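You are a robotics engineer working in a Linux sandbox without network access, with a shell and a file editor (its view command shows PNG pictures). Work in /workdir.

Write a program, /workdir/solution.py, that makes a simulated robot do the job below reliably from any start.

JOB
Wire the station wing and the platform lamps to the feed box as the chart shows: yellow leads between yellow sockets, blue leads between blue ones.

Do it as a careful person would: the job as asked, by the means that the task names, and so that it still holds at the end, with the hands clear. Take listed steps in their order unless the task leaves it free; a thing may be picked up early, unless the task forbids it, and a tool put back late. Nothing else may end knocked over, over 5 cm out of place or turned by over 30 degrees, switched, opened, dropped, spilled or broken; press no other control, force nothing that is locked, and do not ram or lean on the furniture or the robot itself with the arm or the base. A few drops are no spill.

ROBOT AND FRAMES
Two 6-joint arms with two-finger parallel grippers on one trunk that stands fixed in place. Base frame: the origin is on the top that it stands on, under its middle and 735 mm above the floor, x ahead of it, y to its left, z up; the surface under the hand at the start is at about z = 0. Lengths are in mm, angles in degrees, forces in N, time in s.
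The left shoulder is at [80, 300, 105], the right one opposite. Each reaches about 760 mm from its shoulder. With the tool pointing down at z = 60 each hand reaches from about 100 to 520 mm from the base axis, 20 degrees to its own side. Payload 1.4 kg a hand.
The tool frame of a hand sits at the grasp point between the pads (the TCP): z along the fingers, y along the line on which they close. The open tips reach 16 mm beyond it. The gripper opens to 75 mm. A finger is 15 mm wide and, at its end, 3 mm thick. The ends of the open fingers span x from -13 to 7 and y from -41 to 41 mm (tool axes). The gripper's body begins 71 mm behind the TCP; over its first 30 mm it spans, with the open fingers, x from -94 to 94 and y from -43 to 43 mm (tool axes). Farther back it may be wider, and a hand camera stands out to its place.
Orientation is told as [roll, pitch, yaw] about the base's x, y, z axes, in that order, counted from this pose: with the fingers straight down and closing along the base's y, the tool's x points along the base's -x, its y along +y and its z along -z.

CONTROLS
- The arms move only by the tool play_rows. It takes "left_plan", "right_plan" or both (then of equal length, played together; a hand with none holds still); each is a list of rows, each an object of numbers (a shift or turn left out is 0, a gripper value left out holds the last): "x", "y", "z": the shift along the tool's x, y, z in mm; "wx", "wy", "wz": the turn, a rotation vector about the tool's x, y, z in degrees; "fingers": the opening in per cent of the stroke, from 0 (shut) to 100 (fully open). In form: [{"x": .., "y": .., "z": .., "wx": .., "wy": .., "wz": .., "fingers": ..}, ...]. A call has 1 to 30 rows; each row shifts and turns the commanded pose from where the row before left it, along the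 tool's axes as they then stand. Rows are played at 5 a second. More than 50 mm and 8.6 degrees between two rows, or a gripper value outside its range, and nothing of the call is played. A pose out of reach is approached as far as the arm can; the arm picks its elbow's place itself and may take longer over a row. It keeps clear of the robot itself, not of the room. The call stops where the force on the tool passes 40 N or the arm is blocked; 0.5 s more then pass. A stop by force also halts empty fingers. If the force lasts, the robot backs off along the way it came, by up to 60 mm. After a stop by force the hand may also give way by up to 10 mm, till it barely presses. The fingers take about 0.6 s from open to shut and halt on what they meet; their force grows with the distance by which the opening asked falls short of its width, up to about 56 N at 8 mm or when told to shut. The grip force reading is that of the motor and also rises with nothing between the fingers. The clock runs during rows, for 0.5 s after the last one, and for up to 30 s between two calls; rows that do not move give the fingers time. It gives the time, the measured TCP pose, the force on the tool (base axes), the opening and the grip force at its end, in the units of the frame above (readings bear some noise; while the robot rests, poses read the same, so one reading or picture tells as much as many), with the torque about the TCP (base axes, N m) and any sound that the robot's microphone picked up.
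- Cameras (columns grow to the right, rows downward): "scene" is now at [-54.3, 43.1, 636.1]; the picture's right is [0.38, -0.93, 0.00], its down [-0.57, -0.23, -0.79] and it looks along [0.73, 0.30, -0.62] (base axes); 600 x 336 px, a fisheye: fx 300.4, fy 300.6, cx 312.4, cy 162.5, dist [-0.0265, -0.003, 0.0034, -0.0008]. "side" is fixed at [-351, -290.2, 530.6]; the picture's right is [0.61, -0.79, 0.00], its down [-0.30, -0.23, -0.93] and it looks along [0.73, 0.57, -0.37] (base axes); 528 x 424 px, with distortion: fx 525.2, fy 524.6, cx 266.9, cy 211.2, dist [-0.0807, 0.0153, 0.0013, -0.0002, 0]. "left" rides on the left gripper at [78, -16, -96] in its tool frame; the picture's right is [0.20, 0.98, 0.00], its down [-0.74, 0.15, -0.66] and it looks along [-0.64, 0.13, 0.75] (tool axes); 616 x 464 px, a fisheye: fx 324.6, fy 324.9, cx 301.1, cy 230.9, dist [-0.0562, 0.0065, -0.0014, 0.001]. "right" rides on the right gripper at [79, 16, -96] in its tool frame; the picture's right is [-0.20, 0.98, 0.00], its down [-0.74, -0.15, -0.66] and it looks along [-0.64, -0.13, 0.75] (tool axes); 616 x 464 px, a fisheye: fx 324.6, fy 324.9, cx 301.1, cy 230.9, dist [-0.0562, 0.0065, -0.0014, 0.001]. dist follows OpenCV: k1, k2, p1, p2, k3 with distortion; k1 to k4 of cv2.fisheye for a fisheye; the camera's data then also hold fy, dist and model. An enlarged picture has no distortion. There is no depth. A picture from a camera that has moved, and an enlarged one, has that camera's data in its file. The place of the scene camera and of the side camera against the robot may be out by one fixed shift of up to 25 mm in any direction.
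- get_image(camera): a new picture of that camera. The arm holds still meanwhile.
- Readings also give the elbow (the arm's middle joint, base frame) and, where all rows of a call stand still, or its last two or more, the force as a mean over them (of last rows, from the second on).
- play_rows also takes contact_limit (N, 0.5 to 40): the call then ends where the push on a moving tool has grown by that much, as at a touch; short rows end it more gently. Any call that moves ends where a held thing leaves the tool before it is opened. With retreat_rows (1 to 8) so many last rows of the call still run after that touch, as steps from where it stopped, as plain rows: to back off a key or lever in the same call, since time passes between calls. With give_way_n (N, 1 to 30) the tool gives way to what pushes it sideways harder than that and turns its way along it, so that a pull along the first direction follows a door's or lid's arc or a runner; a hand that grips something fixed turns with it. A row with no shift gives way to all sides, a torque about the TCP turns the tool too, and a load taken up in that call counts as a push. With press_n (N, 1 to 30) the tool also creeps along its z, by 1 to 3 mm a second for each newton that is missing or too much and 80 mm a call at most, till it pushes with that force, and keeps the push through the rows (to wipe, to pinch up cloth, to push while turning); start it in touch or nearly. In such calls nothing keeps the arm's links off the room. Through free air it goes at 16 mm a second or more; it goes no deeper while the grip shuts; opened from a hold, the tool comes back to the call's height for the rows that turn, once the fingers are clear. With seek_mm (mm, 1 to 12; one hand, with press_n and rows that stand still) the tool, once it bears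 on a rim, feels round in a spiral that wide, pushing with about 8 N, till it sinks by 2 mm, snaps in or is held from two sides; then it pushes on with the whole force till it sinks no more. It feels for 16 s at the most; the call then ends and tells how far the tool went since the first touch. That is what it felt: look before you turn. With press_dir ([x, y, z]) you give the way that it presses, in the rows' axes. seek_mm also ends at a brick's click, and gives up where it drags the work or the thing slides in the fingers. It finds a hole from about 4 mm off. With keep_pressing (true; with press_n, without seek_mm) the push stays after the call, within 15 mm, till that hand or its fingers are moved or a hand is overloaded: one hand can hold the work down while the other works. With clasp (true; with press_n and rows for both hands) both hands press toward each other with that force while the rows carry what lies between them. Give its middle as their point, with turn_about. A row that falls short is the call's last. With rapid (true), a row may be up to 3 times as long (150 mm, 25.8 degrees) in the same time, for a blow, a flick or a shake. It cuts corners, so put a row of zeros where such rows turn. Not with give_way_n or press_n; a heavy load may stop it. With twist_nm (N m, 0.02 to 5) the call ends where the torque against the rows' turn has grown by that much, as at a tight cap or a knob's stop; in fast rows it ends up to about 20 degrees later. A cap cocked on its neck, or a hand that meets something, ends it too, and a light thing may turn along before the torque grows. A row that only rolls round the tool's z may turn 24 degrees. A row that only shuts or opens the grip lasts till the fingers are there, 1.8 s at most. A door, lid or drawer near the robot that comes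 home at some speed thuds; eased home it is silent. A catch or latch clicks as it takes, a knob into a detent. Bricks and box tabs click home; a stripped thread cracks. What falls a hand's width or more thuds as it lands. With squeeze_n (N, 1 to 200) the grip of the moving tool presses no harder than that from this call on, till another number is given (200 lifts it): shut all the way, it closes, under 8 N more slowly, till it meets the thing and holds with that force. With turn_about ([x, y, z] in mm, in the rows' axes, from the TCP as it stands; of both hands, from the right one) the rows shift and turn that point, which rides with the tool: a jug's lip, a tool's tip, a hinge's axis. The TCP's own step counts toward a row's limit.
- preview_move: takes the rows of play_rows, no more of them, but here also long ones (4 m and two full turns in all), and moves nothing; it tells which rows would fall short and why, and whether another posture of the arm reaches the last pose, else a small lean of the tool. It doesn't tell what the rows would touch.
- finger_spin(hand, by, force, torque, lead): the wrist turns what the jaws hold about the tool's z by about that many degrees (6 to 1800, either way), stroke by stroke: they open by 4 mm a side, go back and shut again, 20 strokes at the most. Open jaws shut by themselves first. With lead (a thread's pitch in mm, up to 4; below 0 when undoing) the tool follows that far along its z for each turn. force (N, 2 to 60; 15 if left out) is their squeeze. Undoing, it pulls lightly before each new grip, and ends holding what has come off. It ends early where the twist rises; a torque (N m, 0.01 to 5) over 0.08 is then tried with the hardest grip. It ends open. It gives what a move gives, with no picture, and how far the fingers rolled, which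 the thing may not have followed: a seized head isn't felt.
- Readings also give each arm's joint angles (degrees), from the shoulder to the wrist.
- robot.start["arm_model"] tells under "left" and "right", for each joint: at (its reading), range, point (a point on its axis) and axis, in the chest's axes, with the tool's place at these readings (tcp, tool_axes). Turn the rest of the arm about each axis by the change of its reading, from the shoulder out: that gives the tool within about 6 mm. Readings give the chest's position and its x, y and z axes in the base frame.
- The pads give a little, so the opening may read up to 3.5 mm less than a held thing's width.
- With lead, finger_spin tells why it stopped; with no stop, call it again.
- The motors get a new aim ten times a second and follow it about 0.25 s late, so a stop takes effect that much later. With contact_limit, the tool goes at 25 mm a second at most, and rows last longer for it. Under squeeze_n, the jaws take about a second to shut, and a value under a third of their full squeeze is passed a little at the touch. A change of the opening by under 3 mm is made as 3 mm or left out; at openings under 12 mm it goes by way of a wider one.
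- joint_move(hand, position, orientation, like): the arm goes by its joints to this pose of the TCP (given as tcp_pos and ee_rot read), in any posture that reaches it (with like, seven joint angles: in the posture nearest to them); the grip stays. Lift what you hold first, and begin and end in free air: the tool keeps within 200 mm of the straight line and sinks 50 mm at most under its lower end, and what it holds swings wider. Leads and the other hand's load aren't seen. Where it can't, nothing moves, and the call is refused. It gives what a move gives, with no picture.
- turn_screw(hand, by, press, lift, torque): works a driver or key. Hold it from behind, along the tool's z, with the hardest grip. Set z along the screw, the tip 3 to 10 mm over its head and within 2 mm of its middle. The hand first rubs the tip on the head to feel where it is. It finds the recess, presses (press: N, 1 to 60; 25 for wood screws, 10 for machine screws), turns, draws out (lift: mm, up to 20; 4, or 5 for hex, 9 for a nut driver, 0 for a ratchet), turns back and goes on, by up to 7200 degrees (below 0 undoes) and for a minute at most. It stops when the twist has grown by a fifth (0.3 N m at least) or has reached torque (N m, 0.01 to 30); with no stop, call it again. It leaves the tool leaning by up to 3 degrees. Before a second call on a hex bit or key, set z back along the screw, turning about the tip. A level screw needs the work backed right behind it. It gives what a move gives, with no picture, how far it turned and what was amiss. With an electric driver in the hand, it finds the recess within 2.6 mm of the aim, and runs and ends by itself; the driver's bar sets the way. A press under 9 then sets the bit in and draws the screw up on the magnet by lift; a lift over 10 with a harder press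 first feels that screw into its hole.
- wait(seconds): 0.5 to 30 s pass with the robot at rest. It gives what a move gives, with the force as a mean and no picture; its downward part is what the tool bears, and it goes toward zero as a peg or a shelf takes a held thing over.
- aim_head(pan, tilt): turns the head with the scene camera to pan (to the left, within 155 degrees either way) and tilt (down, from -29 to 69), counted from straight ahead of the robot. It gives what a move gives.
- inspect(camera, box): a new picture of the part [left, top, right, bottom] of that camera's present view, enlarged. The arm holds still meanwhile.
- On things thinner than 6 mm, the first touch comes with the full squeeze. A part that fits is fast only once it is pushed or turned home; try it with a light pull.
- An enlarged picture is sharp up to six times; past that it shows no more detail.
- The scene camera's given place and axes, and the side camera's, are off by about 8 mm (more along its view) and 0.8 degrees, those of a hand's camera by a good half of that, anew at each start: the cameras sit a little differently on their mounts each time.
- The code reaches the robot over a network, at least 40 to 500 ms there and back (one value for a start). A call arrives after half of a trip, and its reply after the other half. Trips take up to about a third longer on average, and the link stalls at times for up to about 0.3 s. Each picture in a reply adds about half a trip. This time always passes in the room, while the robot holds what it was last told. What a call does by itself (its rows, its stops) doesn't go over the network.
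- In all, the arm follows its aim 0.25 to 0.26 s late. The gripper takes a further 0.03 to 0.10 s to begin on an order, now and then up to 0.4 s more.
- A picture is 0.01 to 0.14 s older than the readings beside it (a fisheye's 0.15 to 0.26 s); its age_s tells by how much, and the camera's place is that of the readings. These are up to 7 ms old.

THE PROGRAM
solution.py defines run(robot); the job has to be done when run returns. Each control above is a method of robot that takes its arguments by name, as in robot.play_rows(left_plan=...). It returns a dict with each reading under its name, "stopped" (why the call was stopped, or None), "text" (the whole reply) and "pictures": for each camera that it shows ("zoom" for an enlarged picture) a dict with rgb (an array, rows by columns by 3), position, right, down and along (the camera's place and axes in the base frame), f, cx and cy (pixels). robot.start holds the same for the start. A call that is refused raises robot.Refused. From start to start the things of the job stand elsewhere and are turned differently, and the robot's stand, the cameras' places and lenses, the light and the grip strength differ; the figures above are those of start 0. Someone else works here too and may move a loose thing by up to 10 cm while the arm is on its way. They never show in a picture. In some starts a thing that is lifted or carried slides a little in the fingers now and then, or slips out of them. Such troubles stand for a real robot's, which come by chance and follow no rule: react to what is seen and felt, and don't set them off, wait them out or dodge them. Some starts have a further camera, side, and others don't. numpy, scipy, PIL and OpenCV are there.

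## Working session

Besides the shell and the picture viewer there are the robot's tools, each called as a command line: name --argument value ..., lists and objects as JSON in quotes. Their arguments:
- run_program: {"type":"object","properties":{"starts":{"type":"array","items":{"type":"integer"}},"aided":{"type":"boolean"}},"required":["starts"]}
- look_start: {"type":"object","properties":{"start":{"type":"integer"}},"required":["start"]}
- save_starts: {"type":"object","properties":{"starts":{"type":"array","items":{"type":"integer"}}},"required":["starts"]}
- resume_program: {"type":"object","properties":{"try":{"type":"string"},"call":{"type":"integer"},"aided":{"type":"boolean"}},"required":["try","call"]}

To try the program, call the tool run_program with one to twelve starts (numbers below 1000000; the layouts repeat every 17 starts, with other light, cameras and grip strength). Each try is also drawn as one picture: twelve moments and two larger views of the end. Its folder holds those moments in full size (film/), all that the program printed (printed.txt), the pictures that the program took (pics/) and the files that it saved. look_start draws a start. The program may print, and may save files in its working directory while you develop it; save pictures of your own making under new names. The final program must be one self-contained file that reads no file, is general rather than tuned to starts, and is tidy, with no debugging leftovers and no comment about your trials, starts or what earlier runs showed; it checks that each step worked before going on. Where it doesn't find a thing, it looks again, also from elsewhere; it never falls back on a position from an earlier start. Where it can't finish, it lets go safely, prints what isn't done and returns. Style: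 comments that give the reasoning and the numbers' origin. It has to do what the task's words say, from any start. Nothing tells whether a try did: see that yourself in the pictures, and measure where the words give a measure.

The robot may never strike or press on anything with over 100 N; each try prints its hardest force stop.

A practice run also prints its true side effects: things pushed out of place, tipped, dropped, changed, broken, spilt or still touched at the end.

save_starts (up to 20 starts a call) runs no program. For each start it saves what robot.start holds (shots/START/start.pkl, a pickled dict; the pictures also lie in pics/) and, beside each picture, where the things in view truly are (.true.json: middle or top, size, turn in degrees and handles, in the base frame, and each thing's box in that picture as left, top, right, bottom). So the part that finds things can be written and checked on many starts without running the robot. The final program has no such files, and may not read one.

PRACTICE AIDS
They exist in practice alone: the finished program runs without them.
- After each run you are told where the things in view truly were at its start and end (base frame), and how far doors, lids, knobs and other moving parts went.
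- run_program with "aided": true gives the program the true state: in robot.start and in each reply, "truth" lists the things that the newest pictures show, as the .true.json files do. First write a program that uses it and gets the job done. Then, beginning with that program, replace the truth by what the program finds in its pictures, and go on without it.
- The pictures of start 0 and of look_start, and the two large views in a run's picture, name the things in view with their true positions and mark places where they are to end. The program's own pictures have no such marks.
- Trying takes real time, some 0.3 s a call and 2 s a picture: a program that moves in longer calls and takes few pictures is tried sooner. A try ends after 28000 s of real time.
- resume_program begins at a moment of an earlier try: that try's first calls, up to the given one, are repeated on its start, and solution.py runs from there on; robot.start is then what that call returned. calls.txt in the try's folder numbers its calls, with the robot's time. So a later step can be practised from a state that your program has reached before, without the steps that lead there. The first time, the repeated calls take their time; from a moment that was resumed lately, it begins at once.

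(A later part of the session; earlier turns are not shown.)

```bash
cd /workdir && cat src/p3_arm.py src/p4_plug.py
```

```text
# ---------------------------------------------------------------- the left arm
# The links' sizes are those of robot.start["arm_model"], turned to right angles.

ARM_FOOT = np.array([60.0, 300.0, 105.0])
JOINT_RANGE = np.array([[-148, 173], [-88, 118], [2, 175], [-88, 88], [2, 178], [-118, 118]], float)
WRIST_TO_TCP = np.array([44.0, 0.0, 166.3])
# Friction makes each joint stop this far short of its command, going up and going down.
LAG_UP = np.array([0.42, 1.1, 0.8, 1.5, 1.2, 0.9])
LAG_DOWN = np.array([0.40, 1.5, 1.3, 1.5, 1.3, 0.9])
STIFFNESS = np.radians([80, 80, 80, 10, 10, 10])  # N m for each degree of lag


def chain(q):
    """The joints' axes, a point on each, and the tool's pose, in the base frame."""
    links = (((0, 0, 0), -EZ, 0), ((20, 0, 0), EY, 0), ((0, 0, 264), EY, 90),
             ((245, 0, 60), EY, 90), ((0, 0, -74), EX, 90), ((0, 0, 0), EZ, 0))
    axes, points, frame, place = [], [], np.eye(3), ARM_FOOT
    for angle, (offset, axis, zero) in zip(q, links):
        place = place + frame @ offset
        frame = frame @ turn(axis * (angle - zero))
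        axes.append(frame @ axis)
        points.append(place)
    return np.array(axes), np.array(points), pose(frame @ DOWN, place + frame @ DOWN @ WRIST_TO_TCP)


def tool_at(q):
    return chain(q)[2]


def joints_for(tool):
    """The joint angles for a tool pose in the base frame, elbow up; None beyond the arm's reach."""
    wrist = apply(tool, -WRIST_TO_TCP) - ARM_FOOT
    swing = heading_of(wrist)
    m = turn(-swing * EZ) @ tool[:3, :3] @ DOWN
    pitch, yaw, roll = np.arctan2(m[0, 2], m[2, 2]), np.arcsin(np.clip(-m[1, 2], -1, 1)), np.arctan2(m[1, 0], m[1, 1])
    out, up = np.hypot(wrist[0], wrist[1]) - 20 + 74 * np.sin(pitch), wrist[2] + 74 * np.cos(pitch)
    upper, fore, span = 264.0, np.hypot(245, 60), np.hypot(out, up)
    if not 20 < span < upper + fore:
        return None
    elbow = np.pi - np.arccos((upper ** 2 + fore ** 2 - span ** 2) / (2 * upper * fore)) + np.arctan2(60, 245)
    shoulder = np.arctan2(out, up) - np.arccos((upper ** 2 + span ** 2 - fore ** 2) / (2 * upper * span))
    return np.r_[-swing, np.degrees([shoulder, elbow, pitch + np.pi - shoulder - elbow, yaw + np.pi / 2, roll])]


def joint_room(q):
    """How far the tightest joint is from its end; the stretched elbow (14 degrees) counts as one."""
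    return -99 if q is None else min((q - JOINT_RANGE[:, 0]).min(), (JOINT_RANGE[:, 1] - q).min(), (q[2] - 14) / 4)


def lead_for(q, point, force):
    """How far the commands must lead the joints to press with `force` at `point` (base frame)."""
    axes, points, _ = chain(q)
    return (axes * np.cross(point - points, force)).sum(1) / 1000 / STIFFNESS


def weight_torques(q):
    """Roughly the torque (N m) that the arm's weight puts on each joint; only its shape matters."""
    axes, points, tool = chain(q)
    middles = np.array([(points[1] + points[2]) / 2, (points[2] + points[3]) / 2, (points[3] + points[4]) / 2,
                        points[4], apply(tool, (-40, 0, -95))])
    weights = np.array([13.0, 10.0, 4.5, 4.0, 8.0]) * np.triu(np.ones((6, 5)), -1)
    levers = (weights @ middles - weights.sum(1)[:, None] * points) / 1000
    return axes[:, 1] * levers[:, 0] - axes[:, 0] * levers[:, 1]


class Calibration:
    """Where the hand truly is for given readings: a Kalman filter, fed with the hand camera's
    views of the board. Its state holds each joint's zero error, sag under weight and play,
    the error of the camera's mount and the board's place."""

    ZERO, SAG, PLAY, MOUNT, BOARD = (slice(k, k + 6) for k in range(0, 30, 6))

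    def __init__(self, mount, board):
        self.mount_read, self.board_seen = mount, board
        self.x = np.zeros(30)
        self.x[self.SAG] = (0, 0.04, 0.03, 0.35, 0.4, 0)
        self.x[self.PLAY] = (0.18, 0.03, 0.03, 0.12, 0.15, 0.12)
        self.covariance = np.diag(np.square([1, 1, 1.5, 3, 2.5, 2.5,
                                             1e-3, 0.04, 0.04, 0.2, 0.3, 1e-3,
                                             0.08, 0.04, 0.04, 0.1, 0.1, 0.1,
                                             0.6, 0.6, 0.6, 3, 3, 3,
                                             1, 1, 1.5, 20, 20, 8]))

    def mount(self, x=None):
        return nudged(self.mount_read, (self.x if x is None else x)[self.MOUNT])

    def board(self, x=None):
        """The board's pose in the base frame."""
        return nudged(self.board_seen, (self.x if x is None else x)[self.BOARD])

    def errors(self, q, drive, x=None):
        """True minus read joint angles. `drive` is -1 to 1: which way each motor last pulled."""
        x = self.x if x is None else x
        return x[self.ZERO] + x[self.SAG] * weight_torques(q) - x[self.PLAY] * drive

    def tool(self, q, drive, x=None):
        return inverse(self.board(x)) @ tool_at(q + self.errors(q, drive, x))

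    def joints(self, tool, drive=0.0):
        """The readings at which the tool truly has this pose in the board's frame."""
        q = joints_for(self.board() @ tool)
        return None if q is None else q - self.errors(q, drive)

    def learn(self, miss_at, noise, gate=np.inf):
        """Takes in a measurement; miss_at(x) is how far it is from what the state x predicts."""
        x = self.x
        for _ in range(2):
            miss, slope = jacobian(miss_at, x)
            miss = miss + slope @ (self.x - x)
            spread = slope @ self.covariance @ slope.T + noise
            gain = self.covariance @ slope.T @ np.linalg.inv(spread)
            x = self.x - gain @ miss
        surprise = np.sqrt(miss @ np.linalg.solve(spread, miss))
        if surprise < gate:
            self.x, self.covariance = x, self.covariance - gain @ slope @ self.covariance
        return surprise


def read_tool(reply):
    roll, pitch, yaw = reply["left_ee_rot"]
    return pose(turn(yaw * EZ) @ turn(pitch * EY) @ turn(roll * EX) @ DOWN, reply["left_tcp_pos"])


def rows_for(step, count):
    """So many rows that make this step, given in the tool's frame, along a straight line."""
    spin = turn_of(step) / count
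    return [dict(zip(("x", "y", "z", "wx", "wy", "wz"), np.r_[turn(spin * k).T @ step[:3, 3] / count, spin].tolist()))
            for k in range(count)]


class Arm:
    """Moves the left arm by its joints, making up for their friction."""

    def __init__(self, robot):
        self.robot = robot
        self.note(robot.start)
        self.command = self.q.copy()

    def note(self, reply):
        self.reply = reply
        self.q = joints_for(read_tool(reply))
        if self.q is None:
            self.q = np.delete(np.array(reply["left_joint angles"], float), 2)
        self.width = reply["left_gripper_width"]
        return reply

    @property
    def drive(self):
        lag = self.command - self.q
        return np.clip(lag / np.where(lag > 0, LAG_UP, LAG_DOWN), -1, 1)

    def play(self, commands, rest=1):
        """Plays these joint commands, one row each, and `rest` rows that stand still."""
        rows, last = [], tool_at(self.command)
        for q in commands:
            target = tool_at(q)
            step = inverse(last) @ target
            # Just inside the limits of a row, 50 mm and 8.6 degrees.
            rows += rows_for(step, int(max(np.linalg.norm(step[:3, 3]) / 48, np.linalg.norm(turn_of(step)) / 8.4)) + 1)
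            last, self.command = target, q
        rows += [{"x": 0}] * rest
        for k in range(0, len(rows), 30):
            reply = self.note(self.robot.play_rows(left_plan=rows[k:k + 30]))
            if reply["stopped"]:
                say('STOPPED', reply["stopped"], reply["t"], (self.command - self.q).round(1), reply["left_contact_force"])
                self.command = self.q.copy()
                return False
        return True

    def follow(self, path):
        """Leads the readings along a path of joint angles: each joint that is to move is commanded
        ahead by its lag."""
        commands, last, lead = [], self.q, self.command - self.q
        for q in path:
            lead = np.where(q - last > 0.05, LAG_UP, np.where(q - last < -0.05, -LAG_DOWN, lead))
            commands.append(np.clip(q + lead, JOINT_RANGE[:, 0] + 0.3, JOINT_RANGE[:, 1] - 0.3))
            last = q
        return self.play(commands)

    def sweep(self, corners, degrees=6.0, mm=35.0):
        """Follows straight lines in joint space through the corners, at about that much a row."""
        corners = np.array([self.q, *corners])
        places = np.array([tool_at(q)[:3, 3] for q in corners])
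        lengths = np.maximum(np.abs(np.diff(corners, axis=0)).max(1) / degrees,
                             np.linalg.norm(np.diff(places, axis=0), axis=1) / mm)
        reached = np.r_[0, np.cumsum(lengths + 1e-6)]
        stops = np.linspace(0, reached[-1], int(reached[-1]) + 2)[1:]
        return self.follow(np.array([np.interp(stops, reached, angles) for angles in corners.T]).T)

    def grip(self, width, **options):
        self.note(self.robot.play_rows(left_plan=[{"fingers": min(width / 0.75, 100)}], **options))
        return self.width


# ---------------------------------------------------------------- the plugs
# A plug's frame: the origin at the shoulder where the pin leaves the body, x towards the tip.
# Lying on the table it rests on a flat of its six-sided body, with z up.

PIN, AXIS_HEIGHT = 14.0, 5.6
MIDDLE = np.array([-13.5, 0.0, 0.0])  # of the body
BODY = ((0.0, 5.4), (-1.0, 6.43), (-25.0, 6.43), (-27.0, 4.93))  # x and the radius of the corners there
RELIEF = ((-27.0, 3.5), (-35.0, 2.3))
# Mixes of red, green and blue that are lower on a plug than on the table, the chart or a finger.
OUTSIDE = {"blue": np.array([1.0, 0.0, -0.6]), "yellow": np.array([0.0, -0.5, 1.0])}


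def plug_edges(eye, colour):
    """The outline and the creases of a plug's body, and the outline of its relief, as seen from `eye`."""
    corners = np.array([[(x, r * np.cos(a), r * np.sin(a)) for a in np.radians(np.arange(0, 360, 60))]
                        for x, r in BODY])
    following = np.roll(corners, -1, 1)
    sides = unit(np.cross(corners[1:] - corners[:-1], following[:-1] - corners[:-1]))
    normals = np.concatenate([np.tile(EX, (1, 6, 1)), sides, np.tile(-EX, (1, 6, 1))])
    rows = []

    def add(a, b, first, second, count):
        facing = sum(normal @ unit(eye - a) > 0.03 for normal in (first, second))
        if facing:
            rows.extend(edge_line(a, b, *((first + second, OUTSIDE[colour]) if facing == 1 else (0 * EX, (1, 1, 1))), count))

    for k in range(6):
        add(corners[1, k], corners[2, k], normals[2, k], normals[2, k - 1], 24)
        for ring in range(4):
            add(corners[ring, k], following[ring, k], normals[ring, k], normals[ring + 1, k], 6)
    across = unit(np.cross(EX, eye))
    for out in (across, -across):
        (x0, r0), (x1, r1) = RELIEF
        rows += edge_line(x0 * EX + r0 * out, x1 * EX + r1 * out, out, OUTSIDE[colour], 9)[2:]
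    return Edges(rows)


def fit_plug(picture, camera, plug, colour, spread, clear=None):
    """Fits a plug's edges, starting from the pose `plug`; `spread` bounds its turns and shifts along
    its own axes. clear(points) tells which points are not hidden. Gives the pose and the share that fits."""
    def edges_from(eye, creases):
        edges = plug_edges(eye, colour)
        keep = edges.out.any(1) | creases
        return edges.part(keep if clear is None else keep & clear(apply(plug, edges.points)))

    def placed(x):
        return plug @ pose(place=MIDDLE) @ pose(turn(x[:3]), x[3:]) @ pose(place=-MIDDLE)

    # The creases lie close together and mislead from afar, so the outline comes first.
    mm = picture.focal[0] / np.linalg.norm(plug[:3, 3] - camera[:3, 3])
    for creases, reaches in ((False, (5 * mm, 4 * mm, 2 * mm, mm)), (True, (0.7 * mm, 0.4 * mm, 3, 3))):
        x, _, share, _ = fit_edges([picture], lambda eye: edges_from(eye, creases),
                                   lambda x: inverse(placed(x)) @ camera, spread, [max(int(r), 3) for r in reaches])
        plug = placed(x)
    return plug, share


class TopView:
    """A map of the table at the height of a lying plug's axis, one cell to the mm, made from pictures.
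    For each colour it holds how surely a cell has it."""

    def __init__(self, views, low, high):
        self.low = np.array(low[:2], float)
        x, y = np.meshgrid(np.arange(low[0], high[0]), np.arange(low[1], high[1]))
        points = np.stack([x, y, np.full(x.shape, AXIS_HEIGHT)], -1)
        self.seen, hue = np.zeros(x.shape, bool), np.zeros(x.shape, np.float32)
        for picture, camera in views:
            pixels = picture.pixels(camera, points)
            new = picture.shows(pixels) & ~self.seen
            hue[new] = hue_of(picture.sample(pixels, cv2.GaussianBlur(picture.rgb, (0, 0), 0.8)))[new]
            self.seen |= new
        hue = np.where(self.seen, hue - np.median(hue[self.seen & (x < EDGE)]), 0)
        self.colour = {"yellow": np.clip((hue - 0.25) / 0.25, 0, 1).astype(np.float32),
                       "blue": np.clip((-hue - 0.5) / 0.3, 0, 1).astype(np.float32)}
        on_table = (x < EDGE) | (np.abs(y) > END)
        self.cells = {colour: points[(strength > 0.5) & on_table] - 2 * EZ for colour, strength in self.colour.items()}

    def clutter(self, tool, own, colour, margin=3):
        """The area (mm^2) of cords and plugs that fingers at this pose would come down on or sweep up,
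        not counting the plug of this colour that lies at `own` and the start of its cord."""
        area = 0
        for kind, points in self.cells.items():
            points = points[np.abs(points - tool[:3, 3]).max(1) < 60]
            local = apply(inverse(own), points)
            foreign = (np.abs(local[:, 1]) > 8.5) | (local[:, 0] > 3) | (local[:, 0] < -55) | (kind != colour)
            points = apply(inverse(tool), points[foreign])
            points[:, 1] = np.maximum(np.abs(points[:, 1]) - OPEN / 2, 0)
            area += (outside(points, 0) < margin).sum()
        return area

    def plugs(self, colour, least=0.6):
        """The poses of the lying plugs of this colour, best match first."""
        grid = np.stack(np.meshgrid(*[np.arange(-26, 27)] * 2), -1)
        scores = []
        headings = np.arange(0, 360, 10)
        for heading in headings:
            along = grid @ towards(heading)[:2] + MIDDLE[0]
            across = np.abs(grid @ towards(heading + 90)[:2])
            parts = ((1.0, -26, -1, 0, 5), (0.35, -37, -28, 0, 2.2),                 # body and relief
                     (-0.5, -26, 0, 9.5, 13), (-0.5, 1.5, 8, 0, 6), (-0.25, -39, -32, 6, 9))  # bare around
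            masks = [(w, (along > a) & (along < b) & (across >= c) & (across < d)) for w, a, b, c, d in parts]
            kernel = sum(w * mask / mask.sum() for w, mask in masks) / 1.35
            scores.append(cv2.filter2D(self.colour[colour], -1, kernel.astype(np.float32)))
        best, which, found = np.max(scores, 0), np.argmax(scores, 0), []
        while best.max() > least:
            row, column = np.unravel_index(best.argmax(), best.shape)
            axes = turn(headings[which[row, column]] * EZ)
            found.append((pose(axes, np.r_[self.low + (column, row), AXIS_HEIGHT] - axes @ MIDDLE), best.max()))
            ends = [tuple(np.round((column, row) + k * axes[:2, 0]).astype(int).tolist()) for k in (-14, 14)]
            cv2.line(best, *ends, 0, 15)
        return found
```

```bash
cd /workdir && cat src/p5_hand.py src/p6_survey.py src/p8_job.py
```

```text
# ---------------------------------------------------------------- the hand and its camera

PARKED = np.array([0, -35, 85, 55, 90, 0.0])  # folded back, out of the head camera's view
SCENERY = np.concatenate([solids(), [
    ((EDGE, -END, 0), (135, END, DECK)),      # the board itself
    ((70, -290, 0), (88, -140, 75)),          # the platform's lamps
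    ((135, -330, 0), (400, 330, 290)),        # the chart that leans behind the board
]])


@lru_cache
def gripper(width):
    """The gripper, opened that wide, as convex parts in the tool's frame. A finger is slim for 30 mm and
    then flares; its front edge is straight, and its back edge slopes to the corner of the body."""
    sections = ((16, -8, 3), (-14, -39, 8), (-66, -94, 25))  # z, the back edge's x, the thickness
    fingers = [[(x, side * (width / 2 + out), z) for z, back, thick in pair for x in (7, back) for out in (0, thick)]
               for pair in (sections[:2], sections[1:]) for side in (-1, 1)]
    blocks = (product((-94, 10), (-45, 45), (-66, -110)),     # the body
              product((-80, -8), (-35, 35), (-110, -210)),    # the wrist
              product((77, 113), (-34, 2), (-102, -138)))     # the camera
    return [ConvexHull(list(corners)) for corners in (*fingers, *blocks)]


def outside(points, width):
    """About how far points, given in the tool's frame, lie outside the gripper."""
    return np.min([(points @ part.equations[:, :3].T + part.equations[:, 3]).max(-1) for part in gripper(round(width))], 0)


def clearance(tool, width, points):
    near = apply(inverse(tool), points)
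    return outside(near[(np.abs(near) < (130, 70, 220)).all(1)], width).min(initial=20)


def tops_of(blocks):
    """Points all over the blocks' tops, which are what a hand from above would meet."""
    return np.array([(x, y, z1) for (x0, y0, _), (x1, y1, z1) in blocks
                     for x in np.linspace(x0, x1, int((x1 - x0) / 8) + 2) for y in np.linspace(y0, y1, int((y1 - y0) / 4) + 2)])


def skin_of(plugs):
    """Points on the surface of these plugs."""
    ring = [(x, r * np.cos(a), r * np.sin(a)) for x, r in ((PIN, 2), (7, 2), *product(range(-24, 1, 4), [6.2]), *RELIEF)
            for a in np.radians(np.arange(0, 360, 60))]
    return np.array([apply(plug, ring) for plug in plugs]).reshape(-1, 3)


def standing(socket, heading=0.0):
    """The pose of a plug that is home in this socket, for a hand that points along `heading`."""
    return pose(turn(heading * EZ) @ turn(90 * EY) @ turn(180 * EX), socket)


class Hand:
    """The left hand in the board's frame: where it is, how it gets somewhere and what it sees."""

    def __init__(self, robot, arm, board):
        self.robot, self.arm = robot, arm
        self.lens = Picture(robot.start["pictures"]["left"])
        self.calibration = Calibration(inverse(read_tool(robot.start)) @ self.lens.read, board)
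        self.scenery = tops_of(SCENERY[:-1])
        self.taken = []  # the sockets in which plugs stand

    def tool(self):
        return self.calibration.tool(self.arm.q, self.arm.drive)

    def camera(self):
        return self.tool() @ self.calibration.mount()

    def room(self, tool):
        return joint_room(self.calibration.joints(tool))

    def change(self, tool, wanted):
        """The change of the joints that takes the tool from one true pose to the other."""
        board = self.calibration.board()
        start, end = joints_for(board @ tool), joints_for(board @ wanted)
        if start is None or end is None:
            raise Trouble("the place is out of reach")
        return end - start

    def obstacles(self, loose=()):
        """Points on the board, on the plugs that stand in it and on these loose ones."""
        return np.concatenate([self.scenery, skin_of([*map(standing, self.taken), *loose])])

    def past_fingers(self, points):
        """Which of these points the fingers do not hide from the hand's camera."""
        points = apply(inverse(self.tool()), points)[:, None]
        sights = points + (self.calibration.mount()[:3, 3] - points) * np.linspace(0.01, 0.6, 24)[:, None]
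        return outside(sights, self.arm.width).min(1) > 0.5

    def picture(self):
        return Picture(self.robot.get_image(camera="left")["pictures"]["left"])

    def enlarged(self, camera, points):
        return Picture(self.robot.inspect(camera="left", box=self.lens.box(camera, points))["pictures"]["zoom"])

    def look(self, sweeps=(0, 4), least=0.55):
        """Takes a picture and learns from the board in it. Gives the picture, the camera's pose,
        and whether the board bore that pose out."""
        calibration, q, drive, picture = self.calibration, self.arm.q, self.arm.drive, self.picture()
        for span in sweeps:
            camera = sweep_camera(picture, self.camera(), span) if span else self.camera()
            camera, information, share, count = track_board([picture], camera, (12, 12, 8, 8, 5, 3, 3))
            noise = np.linalg.inv(information + np.eye(6) * 1e-3) + np.diag(np.repeat([0.15, 0.6], 3) ** 2)
            say('  look', span, difference(camera, self.camera()).round(1), round(share, 2), count)
            if share > least and count > 80 and calibration.learn(
                    lambda x: difference(calibration.tool(q, drive, x) @ calibration.mount(x), camera), noise, 7) < 7:
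                return picture, camera, True
        return picture, self.camera(), False

    def travel(self, q, margin=40):
        """Goes to the joint angles q. Wherever the straight way would pass less than `margin` over the
        table, the scenery or the arching cords of standing plugs, the shoulder lifts the whole arm."""
        start = self.arm.q
        points = np.concatenate([((part.points[:, None] + part.points) / 2)[np.triu_indices(8)]
                                 for part in gripper(round(self.arm.width))])
        blocks = np.concatenate([SCENERY] + [[(socket - 50, socket + (50, 50, 65))] for socket in self.taken])

        def lift_at(joints):
            for lift in np.arange(0, 60, 1.5):
                p = apply(self.calibration.tool(joints - lift * np.eye(6)[1], 0), points)
                over = ((p[:, None, :2] > blocks[:, 0, :2] - 12) & (p[:, None, :2] < blocks[:, 1, :2] + 12)).all(-1)
                if (p[:, 2] - (over * blocks[:, 1, 2]).max(1)).min() > margin:
                    break
            return lift

        way = np.linspace(start, q, 13)
        lifts = np.array([lift_at(joints) for joints in way])
        way[:, 1] -= np.max([lift - 3 * np.abs(np.arange(13) - k) for k, lift in enumerate(lifts)], 0)
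        return self.arm.sweep([*way, q])

    def arrive(self, q):
        """Joints that stick cannot make small steps, but they do stop within a millimetre of the same
        place after the same run-up. So every fine move starts from a degree back: the three joints that
        lift come down, and the wrist turns against the shoulder's swing to keep the fingers in line."""
        axes, points, tool = chain(q)
        moves = np.cross(axes, tool[:3, 3] - points)
        way = np.array([0.7, 1, 1, 1.2, -1.2 * np.sign(moves[4] @ moves[0]), 1.2])
        start, back = self.arm.q, q - way
        count = int(np.abs(back - start).max() / 2.5) + 1
        return self.arm.follow([*np.linspace(start, back, count + 1)[1:], *np.linspace(back, q, 4)])

    def calibrate(self):
        """Looks at the board from a few postures. The first is high, since the head camera's idea of
        the board's place may be 30 mm out and the hand's readings 6 degrees."""
        foot = apply(inverse(self.calibration.board()), ARM_FOOT)
        learnt = 0
        for place, aside, tilt in (((-90, 0, 200), 0, 10), ((-80, 90, 140), -20, 50), ((-80, -90, 140), 25, 20),
                                   ((-110, 40, 150), -60, 10), ((-120, -40, 220), 20, 30), ((-100, 0, 130), 50, 40)):
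            heading = heading_of(place - foot) + aside
            tools = [pose(turn(heading * EZ) @ turn(-t * EY) @ DOWN, place) for t in range(tilt, 70, 5)]
            tools = [tool for tool in tools if self.room(tool) > 4]
            if tools and self.travel(self.calibration.joints(tools[0]), 60):
                learnt += self.look((0, 5, 14), 0.68)[2]
            if learnt == 4:
                break
        say('cal', self.calibration.x)
        return learnt >= 2


# ---------------------------------------------------------------- the view from the head

class Survey:
    """Finds the board and the loose plugs with the head's camera while the arm is parked."""

    def __init__(self, robot):
        self.robot, self.board, self.camera = robot, None, None

    def picture(self):
        return Picture(self.robot.get_image(camera="scene")["pictures"]["scene"])

    def enlarged(self, wide, points, least=50):
        return Picture(self.robot.inspect(camera="scene", box=wide.box(self.camera, points, least))["pictures"]["zoom"])

    def find_board(self):
        for pan, tilt in ((25, 52), (55, 45), (-5, 45), (25, 35), (85, 45), (-35, 45)):
            self.robot.aim_head(pan=pan, tilt=tilt)
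            self.robot.wait(seconds=0.5)
            wide = self.picture()
            for guess in board_guesses(wide):
                self.camera, _, share, count = track_board([wide], inverse(guess) @ wide.read, (6, 4, 3, 3))
                # On the board itself three quarters of the edges fit, elsewhere less than half.
                if share > 0.6 and count > 300:
                    close = [self.enlarged(wide, [(-30, y - 110, 0), (30, y + 110, TOP)]) for y in (-170, 0, 170)]
                    self.camera = track_board(close, self.camera, (8, 5, 3, 3))[0]
                    seen = wide.read @ inverse(self.camera)
                    self.board = pose(turn(heading_of(seen[:3, 0]) * EZ), seen[:3, 3] * (1, 1, 0))
                    return True
        return False

    def plugs(self):
        """The poses of the loose plugs of each colour, and a map of the table."""
        low, high = (-450, -520), (60, 520)
        wide = self.picture()
        rough, close = TopView([(wide, self.camera)], low, high), []
        for colour in OUTSIDE:
            for plug, _ in rough.plugs(colour, 0.3)[:12]:
                middle = apply(plug, MIDDLE)
                if middle[0] < EDGE + 5 or abs(middle[1]) > END:
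                    if not any(p.shows(p.pixels(self.camera, middle), 110) for p in close):
                        close.append(self.enlarged(wide, [middle]))
        top = TopView([(p, self.camera) for p in close + [wide]], low, high)
        found = {colour: [] for colour in OUTSIDE}
        for colour in OUTSIDE:
            for plug, score in top.plugs(colour)[:12]:
                middle = apply(plug, MIDDLE)
                showing = [p for p in close if p.shows(p.pixels(self.camera, middle), 50)]
                if showing and (middle[0] < EDGE + 5 or abs(middle[1]) > END):
                    plug, share = fit_plug(showing[0], self.camera, plug, colour, (3, 3, 10, 5, 5, 1))
                    say('  survey', colour, round(score, 2), round(share, 2), apply(plug, MIDDLE).round(0), round(heading_of(plug[:3, 0])))
                    if share > 0.4 or score > 0.85:
                        found[colour].append(plug)
        dump('survey', self.enlarged(wide, [(-250, -330, 0), (-250, 330, 0), (60, -330, 100), (60, 330, 100)]))
        return found, top


# ---------------------------------------------------------------- the job

CHART = (("STATION WING", "WING"), ("PLATFORM", "LAMPS"))


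def gap(a, b):
    """How unlike two poses of a plug are, in mm; a degree counts as half of one."""
    return (np.linalg.norm(apply(a, MIDDLE) - apply(b, MIDDLE))
            + abs(wrapped(heading_of(a[:3, 0]) - heading_of(b[:3, 0]))) / 2)


class Lead:
    def __init__(self, colour, plugs, boxes):
        self.colour, self.boxes = colour, boxes
        self.plugs = plugs  # where its loose plugs were seen last
        self.seen = list(plugs)  # those that the last look found
        self.sockets = [socket_place(box, colour) for box in boxes]  # those still to be filled
        self.anchor, self.handled, self.tries = None, False, 0

    def unlikeness(self, plugs):
        """How unlikely it is that its plugs now lie there (None: are not seen). A lead that the hand has
        left alone lies as before, or was shifted as a whole; the square root lets one plug go far."""
        cost = sum(15 if new is None else np.sqrt(gap(new, old)) * (0.5 if self.handled else 1)
                   for new, old in zip(plugs, self.plugs))
        if len(plugs) == 2 and plugs[0] is not None and plugs[1] is not None:
            cost = min(cost, 7 + 2 * np.sqrt(gap(plugs[0] @ inverse(self.plugs[0]) @ self.plugs[1], plugs[1])))
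        return cost


def pair_up(colour, plugs):
    """The two leads of a colour. A lead is laid out doubled, with its plugs side by side.
    The one whose cord lies farther left goes to the station, which is on the left."""
    def apart(a, b):
        return min(gap(a @ pose(place=(0, side, 0)), b) for side in (-40, 40))

    order = min(permutations(plugs, 4), key=lambda p: apart(*p[:2]) + apart(*p[2:]))
    pairs = sorted((order[:2], order[2:]), key=lambda pair: -apply(pair[0], (-150, 0, 0))[1])
    return [Lead(colour, list(pair), boxes) for pair, boxes in zip(pairs, CHART)]


class Job:
    def __init__(self, robot):
        self.robot, self.arm, self.survey = robot, Arm(robot), Survey(robot)
        self.hand = self.picker = self.plugger = self.top = None
        self.leads = []

    def park_right_hand(self):
        """The right hand has no part in the job; it goes up and back, clear of the cords."""
        start = self.robot.start
        roll, pitch, yaw = start["right_ee_rot"]
        tool = pose(turn(yaw * EZ) @ turn(pitch * EY) @ turn(roll * EX) @ DOWN, start["right_tcp_pos"])
        step = inverse(tool) @ pose(turn(-30 * EY) @ DOWN, (310, -300, 300))
        count = int(max(np.linalg.norm(step[:3, 3]) / 30, np.linalg.norm(turn_of(step)) / 6)) + 1
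        self.robot.play_rows(right_plan=rows_for(step, count))

    def prepare(self):
        self.park_right_hand()
        q = self.arm.q
        self.arm.sweep([np.r_[q[0], PARKED[1:]], PARKED])
        if not self.survey.find_board():
            raise Trouble("the board was not found")
        say('board', self.survey.board[:3, 3], heading_of(self.survey.board[:3, 0]))
        self.hand = Hand(self.robot, self.arm, self.survey.board)
        self.picker = Picker(self.hand)
        self.plugger = Plugger(self.picker)
        if not self.hand.calibrate():
            raise Trouble("the hand's camera did not find the board")

    def look(self):
        """Finds the loose plugs anew and tells each to its lead."""
        self.hand.travel(PARKED)
        found, self.top = self.survey.plugs()
        for colour, plugs in found.items():
            leads = [lead for lead in self.leads if lead.colour == colour]
            if not leads:
                self.leads += pair_up(colour, plugs) if len(plugs) >= 4 else []
                continue
            first, count = len(leads[0].plugs), sum(len(lead.plugs) for lead in leads)
            order = min(permutations(plugs[:6] + [None] * count, count),
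                        key=lambda p: leads[0].unlikeness(p[:first]) + leads[1].unlikeness(p[first:]))
            for lead, now in zip(leads, (order[:first], order[first:])):
                lead.plugs = [old if new is None else new for new, old in zip(now, lead.plugs)]
                lead.seen = [new for new in now if new is not None]
                lead.handled &= len(lead.seen) < len(now)

    def choose(self):
        """The next plug to take. A lead that is begun is finished first; otherwise those near the board
        come first, since the cords that hang from it will cover them."""
        options = []
        for lead in self.leads:
            for plug in lead.seen if lead.tries < 10 else []:
                obstacles = self.hand.obstacles(p for other in self.leads for p in other.seen if p is not plug)
                cost, grip = self.picker.best_grip(plug, lead.colour, obstacles, self.top)
                say('    option', lead.colour, apply(plug, MIDDLE).round(0), round(heading_of(plug[:3, 0])), round(cost), grip)
                cost += 25 * lead.tries - 150 * (lead.anchor is not None) - 0.6 * max(p[0, 3] for p in lead.seen)
                if grip is not None:
                    options.append((cost, lead, plug, grip, obstacles))
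        return min(options, key=lambda option: option[0])[1:] if options else None

    def lay_down(self, lead, plug, obstacles):
        """Ends a step that went wrong: whatever is in the fingers goes back onto the table."""
        picker = self.picker
        try:
            if picker.held is not None:
                picker.put_down(picker.free_place(plug, lead.colour, (TILT, False, 0), obstacles, self.top, lead.anchor), hold())
        except Trouble:
            pass
        picker.let_go()

    def work(self):
        self.look()
        while choice := self.choose():
            lead, plug, grip, obstacles = choice
            say('PLUG', lead.colour, lead.boxes[0], apply(plug, MIDDLE).round(0), round(heading_of(plug[:3, 0])), grip, self.arm.reply['t'])
            lead.tries += 1
            lead.handled = True
            try:
                if self.picker.take(plug, lead.colour, grip, obstacles, self.top, lead.anchor):
                    self.plugger.insert(lead.sockets[0], lead.colour)
                    lead.anchor, lead.tries = lead.sockets.pop(0), 0
                    lead.plugs = [p for p in lead.plugs if p is not plug]
            except Trouble as trouble:
                say('TROUBLE', trouble)
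                self.lay_down(lead, plug, obstacles)
            self.look()
        print([len(lead.sockets) for lead in self.leads])


def run(robot):
    job = Job(robot)
    try:
        job.prepare()
        job.work()
    except Trouble as trouble:
        print("Not done:", trouble)
```

```bash
cd /workdir && cat src/p7_work.py src/x8.py src/x_common.py brief.sh dsheet.py
```

```text
# ---------------------------------------------------------------- picking up and putting down
# A plug lies flat but goes in upright, so the hand must turn by 90 degrees with it. It takes the
# plug leaning back as far as its body allows, and then stands 56 degrees from upright at the socket.

TILT = 34.0
OPEN = 26.0  # 6 mm of play beside a plug, and clear of its neighbour 40 or 34 mm away
CAGE = 16.0  # lets a plug go, but keeps its cord from turning it away


def hold(tilt=TILT, reverse=False, shy=0.0):
    """A lying plug's pose in the tool's frame when the open fingertips touch the table on both sides of it.
    Its pin points to the camera's side unless `reverse`. At full tilt the fingers end 4 mm short of
    its shoulder: the pads then hold 17 mm of the body, which keeps it from pivoting under the push.
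    To get past a neighbour, the hand can shy away from one side by some mm, and lean as many degrees."""
    axes = turn(-tilt * EY) @ turn((180 - shy) * EX)
    lowest = max(-axes[:, 2] @ corner for corner in product((7, -8), (-OPEN / 2, OPEN / 2), [16]))
    middle = axes @ (5 * tilt / TILT, shy, AXIS_HEIGHT - lowest)
    axes = axes @ turn(180 * reverse * EZ)
    return pose(axes, middle - axes @ MIDDLE)


def lying(middle, heading):
    axes = turn(heading * EZ)
    return pose(axes, middle - axes @ MIDDLE)


def flat(plug):
    return lying(apply(plug, MIDDLE), heading_of(plug[:3, 0]))


def around(plug):
    return apply(plug, [(PIN, 0, 0), (-40, 0, 0), (-13, 15, 0), (-13, -15, 0)])


class Picker:
    """Gets a lying plug into the fingers at full tilt."""

    def __init__(self, hand):
        self.hand, self.arm, self.calibration = hand, hand.arm, hand.calibration
        self.held = None  # the pose of the plug in the fingers, in the tool's frame

    def leeway(self, plug, grip, obstacles, room=3.0):
        """How far the hand keeps off the obstacles with this grip; below 0 also where it cannot reach."""
        tool = flat(plug) @ inverse(grip)
        if self.hand.room(tool) < room or self.hand.room(shifted(tool, 16 * EZ)) < 1.5:
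            return -99
        return clearance(tool, OPEN, obstacles)

    def best_grip(self, plug, colour, obstacles, top):
        """The cost and the arguments for `hold` of the easiest grip on this plug."""
        options = []
        for tilt, reverse in product((TILT, 25, 15, 5, -5, -15, -25), (False, True)):
            for shy in (0, 3, -3, 5, -5, 7, -7, 9, -9):
                leeway = self.leeway(plug, hold(tilt, reverse, shy), obstacles)
                if leeway == -99 and not shy:
                    break
                detour = 60 if reverse else 0 if tilt == TILT else 25
                options.append((detour + abs(tilt - 15) / 5 + 3 * abs(shy) + 8 * max(3 - leeway, 0) ** 1.5
                                + top.clutter(flat(plug) @ inverse(hold(tilt, reverse, shy)), plug, colour), (tilt, reverse, shy)))
        return min(options, default=(np.inf, None))

    def free_place(self, plug, colour, grip, obstacles, top, anchor):
        """The nearest pose to which the plug can be carried with this grip, and where it can be taken at
        full tilt. `anchor` is where its cord is fast, if anywhere."""
        tilt, reverse, _ = grip
        heading, options = heading_of(plug[:3, 0]), []
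        for x, y, by in product(range(-290, -60, 20), range(-300, 301, 20), range(-180, 180, 10)):
            place = np.array([x, y, AXIS_HEIGHT])
            if anchor is None or np.linalg.norm(place - anchor) < 350:
                # The cord bends least if the plug swings about a point a finger's length behind it.
                swing = apply(plug, MIDDLE - 60 * EX) + 60 * towards(heading + by)
                options.append((np.linalg.norm(place - swing) + abs(by), place, by))
        best = (np.inf, None)
        for cost, place, by in sorted(options, key=lambda option: option[0]):
            if cost > best[0]:
                break
            target = lying(place, heading + by)
            needs = [(0, hold(tilt, reverse)), (0, hold())]
            # After a reversed grip the hand has to let go, and the cord then turns the plug 30 degrees back.
            needs += [(-35 * np.sign(by), hold(15))] if reverse else [(-10, hold()), (10, hold())]
            if all(self.leeway(lying(place, heading + by + more), need, obstacles, 5) > 5 for more, need in needs):
                best = min(best, (cost + top.clutter(target @ inverse(hold()), plug, colour, 10), target), key=lambda b: b[0])
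        if best[1] is None:
            raise Trouble("there is no free place to turn the plug at")
        return best[1]

    def over(self, tool, height):
        """Joint angles that hold the hand that high over this pose; only the shoulder differs."""
        q = self.calibration.joints(tool)
        q[1] -= np.degrees(height / (np.linalg.norm((tool_at(q)[:3, 3] - ARM_FOOT)[:2]) - 20))
        return q

    def see_lying(self, guesses, colour):
        """The pose of the plug that lies near one of these poses, as the hand's camera sees it."""
        camera = self.hand.camera()
        close = self.hand.enlarged(camera, np.concatenate([around(guess) for guess in guesses]))
        best = (None, 0)
        for aside, by in ((0, 0), (4, 0), (-4, 0), (0, 12), (0, -12)):
            for guess in guesses:
                start = lying(apply(guess, MIDDLE + aside * EY), heading_of(guess[:3, 0]) + by)
                best = max(best, fit_plug(close, camera, start, colour, (8, 5, 10, 5, 5, 4), self.hand.past_fingers),
                           key=lambda fit: fit[1])
            if best[1] > 0.6:
                break
        plug, share = best
        say('  lying', share and apply(plug, MIDDLE).round(1), share and round(heading_of(plug[:3, 0])), share and np.degrees(plug[2, :2]).round(0), round(share, 2))
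        dump('lying', close)
        if share < 0.4:
            raise Trouble("the plug is not clearly seen")
        return plug

    def find(self, plug, colour):
        """Looks for the plug from above; the head's camera may have had it some mm wrong, or it was moved."""
        wide, camera, _ = self.hand.look()
        middle, heading = apply(plug, MIDDLE), heading_of(plug[:3, 0])
        found = [apply(p, MIDDLE) for p, _ in TopView([(wide, self.hand.camera())], middle - 70, middle + 70).plugs(colour, 0.5)]
        found = [place for place in found if np.linalg.norm(place - middle) < 18]
        dump('find', wide)
        return self.see_lying([lying(place, heading) for place in [middle] + found[:1]], colour)

    def settle(self, plug, colour, grip, height, within, goal=None):
        """Brings the open fingers to that height over their place, looking and correcting. With a `goal`
        from the step before, each try has its run-up; without, the fingers stay down beside the plug."""
        hand = self.hand
        for attempt in range(5):
            step = hand.change(hand.tool(), shifted(flat(plug) @ inverse(grip), height * EZ))
            if goal is not None:
                goal = goal + (1 if attempt < 2 else 0.7) * step
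            if not (self.arm.follow([self.arm.q + step] * 2) if goal is None else hand.arrive(goal)):
                raise Trouble("the hand met something over the plug")
            plug = self.see_lying([plug], colour)
            miss = apply(inverse(flat(plug)) @ hand.tool() @ grip, MIDDLE) - MIDDLE - height * EZ
            say('  settle', height, miss.round(1))
            if (np.abs(miss) < np.array(within) + 0.3 * attempt).all():
                return plug, goal
        raise Trouble("the fingers do not come to rest beside the plug")

    def shut(self, grip, colour):
        self.arm.grip(0)
        self.held = grip
        say('  grip', self.arm.width, self.arm.reply['t'])
        self.arm.sweep([self.arm.q - (0, 3, 3, 3, 0, 0)], 1.5, 10)
        self.see_held(colour)

    def pick(self, plug, colour, grip):
        arm, hand, shy = self.arm, self.hand, grip[2]
        arm.grip(60)
        if not hand.travel(self.over(flat(plug) @ inverse(hold(*grip)), 50)):
            raise Trouble("the way to the plug is blocked")
        plug = self.find(plug, colour)
        arm.grip(OPEN)
        # The fingertips stop just over the plug, then beside it, and only then on the table.
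        plug, goal = self.settle(plug, colour, hold(*grip), 15, (4, 2.5 - abs(shy) / 5, 4), arm.q)
        plug, goal = self.settle(plug, colour, hold(*grip), 4, (2, 3 - abs(shy) / 5, 3), goal)
        hand.arrive(goal + hand.change(hand.tool(), shifted(flat(plug) @ inverse(hold(*grip)), -2 * EZ)))
        self.shut(hold(*grip[:2]), colour)

    def see_held(self, colour, close=None):
        """Measures how the plug sits in the fingers; it may have slid or turned since the last look."""
        # The pads give, so the body's 11 to 13 mm read as 9.5 to 12.
        if self.arm.width < 7.5:
            self.held = None
            raise Trouble("the plug is not in the fingers")
        mount = self.calibration.mount()
        close = close or self.hand.enlarged(mount, around(self.held))

        def clear(points):
            return (np.abs(points[:, 1]) < 4) | (points @ (0.83, 0, 0.56) > 16)

        best = (None, 0)
        for shift, pivot, roll in product((0, -6, 6), (0, -15, 15), (0, 30)):
            start = self.held @ pose(turn(pivot * EY) @ turn(roll * EX), (shift, 0, 0))
            best = max(best, fit_plug(close, mount, start, colour, (10, 8, 2, 4, 2, 3), clear), key=lambda fit: fit[1])
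            if best[1] > 0.62:
                break
        d = inverse(hold()) @ best[0]; say('  held', turn_of(d).round(0), (apply(d, MIDDLE) - MIDDLE).round(1), round(best[1], 2), self.arm.width)
        dump('held', close)
        if best[1] < 0.4:
            raise Trouble("the plug in the fingers is not clearly seen")
        self.held = best[0]

    def sits_well(self):
        """Whether the held plug's shoulder stands clear of the fingertips, with enough of its body between them."""
        off = inverse(hold()) @ self.held
        along, _, up = apply(off, MIDDLE) - MIDDLE
        return -3 < along < 6 and -4.5 < up < 4 and abs(off[2, 0]) < 0.2 and self.arm.width < 13.2

    def put_down(self, target, grip):
        """Brings the held plug down onto the table at this pose."""
        tool = target @ inverse(grip)
        if not (self.hand.travel(self.over(tool, 30), 20) and self.hand.arrive(self.calibration.joints(shifted(tool, 1.5 * EZ)))):
            raise Trouble("the plug could not be put down")

    def let_go(self):
        self.arm.grip(OPEN)
        self.held = None
        self.arm.sweep([self.arm.q - (0, 4, 3, 2, 0, 0)], 1.5, 10)

    def regrip(self, target, colour, tilt):
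        """Lays the plug down and leans the hand back round it, with the fingers just loose."""
        self.put_down(target, hold(tilt))
        self.arm.grip(CAGE)
        self.held = None
        self.arm.follow([self.calibration.joints(shifted(target @ inverse(hold(t)), 2.5 * EZ))
                         for t in np.linspace(tilt, TILT, int(abs(TILT - tilt) / 3) + 2)[1:]])
        plug = self.see_lying([target], colour)
        plug, _ = self.settle(plug, colour, hold(), 1, (2, 5, 3))
        self.arm.follow([self.arm.q + (0, 0.4, 0, 0, 0, 0)] * 2)
        self.shut(hold(), colour)

    def take(self, plug, colour, grip, obstacles, top, anchor):
        """Tells whether the plug is now held as it must be; if not, it has been turned for the next try."""
        tilt, reverse, _ = grip
        self.pick(plug, colour, grip)
        if reverse:
            target = self.free_place(plug, colour, grip, obstacles, top, anchor)
            say('  TURN to', apply(target, MIDDLE).round(0), round(heading_of(target[:3, 0])))
            self.put_down(target, hold(tilt, True))
            self.let_go()
            return False
        for _ in range(3):
            if tilt == TILT and self.sits_well():
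                return True
            target = self.free_place(plug, colour, (tilt, False, 0), obstacles, top, anchor)
            say('  REGRIP at', apply(target, MIDDLE).round(0), round(heading_of(target[:3, 0])))
            self.regrip(target, colour, tilt)
            tilt = TILT
        raise Trouble("the plug does not sit well in the fingers")


# ---------------------------------------------------------------- plugging in

class Plugger:
    """Puts the held plug into a socket."""

    def __init__(self, picker):
        self.picker, self.hand, self.arm, self.calibration = picker, picker.hand, picker.arm, picker.calibration

    def upright(self, socket):
        """The pose of the held plug when it is home in the socket, with the hand coming from where it has most room."""
        foot = apply(inverse(self.calibration.board()), ARM_FOOT)
        neighbours = skin_of(standing(other) for other in self.hand.taken if (other != socket).any())

        def merit(heading):
            tool = standing(socket, heading) @ inverse(hold())
            return (min(self.hand.room(tool), 12) * 10 + min(clearance(tool, OPEN, neighbours), 8) * 10
                    - abs(heading) * 0.6 - abs(heading - heading_of(socket - foot)) * 0.5)

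        return standing(socket, max(range(-45, 46, 5), key=merit))

    def see_at_socket(self, socket, colour, camera):
        """The poses of the camera, which is near `camera`, and of the held plug."""
        mount = self.calibration.mount()
        points = np.r_[around(camera @ inverse(mount) @ self.picker.held), [socket + (0, 12, -4), socket - (0, 12, 4)]]
        close, wide = self.hand.enlarged(camera, points), self.hand.picture()
        self.picker.see_held(colour, close)
        best = (None, None, 0, 0)
        for drop in (0, 4, -4, 8):
            best = max(best, track_board([wide], shifted(camera, -drop * EZ)), key=lambda fit: fit[3])
            if best[2] > 0.7:
                break
        camera, _, share, count = track_board([close, wide], best[0], (5, 3, 3))
        plug = camera @ inverse(mount) @ self.picker.held
        say('  socket tip', (apply(plug, PIN * EX) - socket).round(1), 'lean', -np.degrees(plug[:2, 0]).round(1), round(share, 2), count, self.arm.reply['left_contact_force'])
        if share < 0.4:
            dump('nosocket', wide)
            raise Trouble("the socket is not clearly seen")
        return camera, plug

    def aim(self, socket, colour, home):
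        """Brings the pin's tip to 3 mm over the hole. The hole's funnel takes it from 2 mm off."""
        hand, goal = self.hand, None
        wide, camera, _ = hand.look()
        dump('aim', wide)
        self.picker.see_held(colour)
        for attempt in range(8):
            if not self.picker.sits_well():
                raise Trouble("the plug has slid in the fingers")
            tool = camera @ inverse(self.calibration.mount())
            # The plug's roll about its own axis is of no account.
            axis = self.picker.held[:3, 0]
            up = unit(np.cross(axis, -EY))
            held = pose(np.c_[axis, np.cross(up, axis), up], self.picker.held[:3, 3])
            step = hand.change(tool, shifted(home, (PIN + (9 if attempt == 0 else 3.5)) * EZ) @ inverse(held))
            goal = self.arm.q + step if goal is None else goal + (1 if attempt < 2 else 0.6) * step
            before = hand.camera()
            if not hand.arrive(goal):
                raise Trouble("the hand met something over the socket")
            camera, plug = self.see_at_socket(socket, colour, hand.camera() @ inverse(before) @ camera)
            miss = apply(plug, PIN * EX) - socket
            if attempt and np.linalg.norm(miss[:2]) < 0.9 + 0.1 * attempt and miss[2] < 6:
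                return camera
        raise Trouble("the pin does not come to rest over the socket")

    def push(self, socket, colour, camera):
        """Pushes the plug home. 25 N would bend the soft wrist by 25 degrees, so each joint is commanded
        ahead by just what its share of a straight downward force takes. Tells how deep the pin went."""
        arm, board = self.arm, self.calibration.board()
        newton = lead_for(arm.q, apply(board, socket), -board[:3, 2])
        # The shoulder makes the way down; the other joints stay where their friction holds them.
        base, force, depth = arm.q + (0, LAG_UP[1] + 1.2, 0.3, 0.5, 0, 0), 0, 0
        try:
            for level in (3, 7, 14, 20, 25, 29, 33):
                stopped = not arm.play([base + newton * f for f in np.linspace(force, level, 5)[1:]])
                force = level
                camera, plug = self.see_at_socket(socket, colour, camera)
                depth = TOP - apply(plug, PIN * EX)[2]
                # The pin slides in freely for 4 mm; if it has not, it stands on the rim.
                if stopped or depth > PIN - 0.8 or (level >= 7 and depth < 2) or np.linalg.norm(plug[:2, 0]) > 0.12:
                    break
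            say('  PUSHED', force, round(depth, 1))
            return depth
        finally:
            # The joints are wound up like springs: they must be eased before the fingers open.
            arm.play(np.linspace(arm.command, arm.q, int(force / 3) + 2)[1:])

    def insert(self, socket, colour):
        hand, arm = self.hand, self.arm
        home = self.upright(socket)
        say('  SOCKET', socket, round(heading_of(-home[:3, 2])))
        if not hand.travel(self.calibration.joints(shifted(home @ inverse(hold()), home[:3, 2] * 25 + 50 * EZ))):
            raise Trouble("the way to the socket is blocked")
        for _ in range(3):
            depth = self.push(socket, colour, self.aim(socket, colour, home))
            if depth > 6:
                break
            arm.sweep([arm.q + hand.change(hand.tool(), shifted(hand.tool(), 20 * EZ))], 1, 5)
        else:
            raise Trouble("the pin does not find the hole")
        arm.grip(OPEN - 3)
        self.picker.held = None
        tool = hand.tool()
        arm.sweep([arm.q + hand.change(tool, shifted(tool, -k * tool[:3, 2])) for k in (15, 30, 45)], 2, 8)
        hand.taken.append(socket)
        say('  INSERTED depth', round(depth, 1), arm.reply['t'])
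def extra(reply):
    return [l for l in reply['text'].split('\n') if not l.startswith(('t:','left_','right_','chest','head'))]
def run(robot):
    job=Job(robot); job.prepare(); job.look()
    lead,plug,grip,ob=job.choose(); pk,pl,hand,arm=job.picker,job.plugger,job.hand,job.arm
    pk.take(plug,lead.colour,grip,ob,job.top,None); socket=lead.sockets[0]; colour=lead.colour
    home=pl.upright(socket)
    hand.travel(hand.calibration.joints(shifted(home @ inverse(hold()), home[:3, 2] * 25 + 50 * EZ)))
    camera=pl.aim(socket,colour,home)
    board=hand.calibration.board(); point=apply(board,socket); up=board[:3,2]
    f0=np.array(arm.reply['left_contact_force']); side=np.zeros(3); say('q',arm.q,'newton',lead_for(arm.q,point,-up))
    arm.play([arm.q+(0,LAG_UP[1]+1.2,0.3,0.5,0,0)+lead_for(arm.q,point,-3*up)]*2)
    camera,p=pl.see_at_socket(socket,colour,camera)
    for level in (8,8,12,15,18,20,22,24,26,28,30,33):
        f=np.array(arm.reply['left_contact_force'])-f0; side+=0.6*(f-up*(f@up))
        goal=arm.q+lead_for(arm.q,point,-level*up+side)
        arm.play(np.linspace(arm.command,goal,4)[1:],2)
        camera,p=pl.see_at_socket(socket,colour,camera)
        say('LEVEL',level,side.round(1),'lag',(arm.command-arm.q).round(1),arm.reply['left_ft_torque'],extra(arm.reply))
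    arm.play(np.linspace(arm.command,arm.q,12)[1:]); say('eased',arm.reply['left_contact_force'],extra(arm.reply))
    arm.grip(23); tool=hand.tool()
    arm.sweep([arm.q + hand.change(tool, shifted(tool, -k * tool[:3, 2])) for k in (15, 30, 45)], 2, 8)
    hand.travel(PARKED); say('parked',arm.q-PARKED,arm.command-arm.q)
    target=np.array([5,-20,90,50,80,10.]); T=tool_at(target); m=T[:3,:3]@DOWN
    rpy=np.degrees([np.arctan2(m[2,1],m[2,2]),-np.arcsin(m[2,0]),np.arctan2(m[1,0],m[0,0])])
    r=arm.note(robot.joint_move(hand='left',position=T[:3,3].tolist(),orientation=rpy.tolist(),like=np.insert(target,2,0).tolist()))
    say('joint_move',arm.q-target,extra(r),r['t']); arm.command=target
    for d in (6,-6,6,-6):
        arm.play(np.linspace(arm.command,target+d,5)[1:],2); say('lag',d,arm.command-arm.q)
    for d in (1,-1):
        r=robot.play_rows(left_plan=[{"x":0,"wz":8.5}]*18); say('far',extra(r),r['stopped'],[k for k in r if k not in robot.start])
        break
import pickle,os
np.set_printoptions(precision=2,suppress=True,linewidth=200)
LOG=open('log.txt','w'); DUMPS=[0]
def say(*a): print(*a,file=LOG,flush=True)
def dump(tag,*pictures):
    for p in pictures:
        DUMPS[0]+=1; cv2.imwrite(f'd{DUMPS[0]:03d}_{tag}.jpg',p.rgb[...,::-1].astype(np.uint8),[cv2.IMWRITE_JPEG_QUALITY,92])
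    say('   #',DUMPS[0],tag)
#!/bin/bash
# brief.sh RUNDIR...
for d in "$@"; do echo "== $d"; grep -E "^PLUG|TURN|REGRIP|TROUBLE|STOPPED|SOCKET|PUSHED|INSERTED|NOTE" $d/log.txt | sed -e 's/  */ /g' | cut -c1-150 | awk '/^PLUG/{printf "\n"} {printf "%s |", $0} END{print ""}'; tail -3 $d/printed.txt; done
import sys,glob,cv2,numpy as np
from sheet import sheet
run,w,n=sys.argv[1],int(sys.argv[2]),int(sys.argv[3])
ims=[]
for a in sys.argv[4:]:
    fs=sorted(glob.glob(f'{run}/d{int(a):03d}_*.jpg')) if a.isdigit() else sorted(glob.glob(f'{run}/d*_{a}.jpg'))
    for f in fs: ims.append((f.split('/')[-1][1:-4],cv2.imread(f)[...,::-1]))
sheet(ims,'v/a.png',w,n)
```

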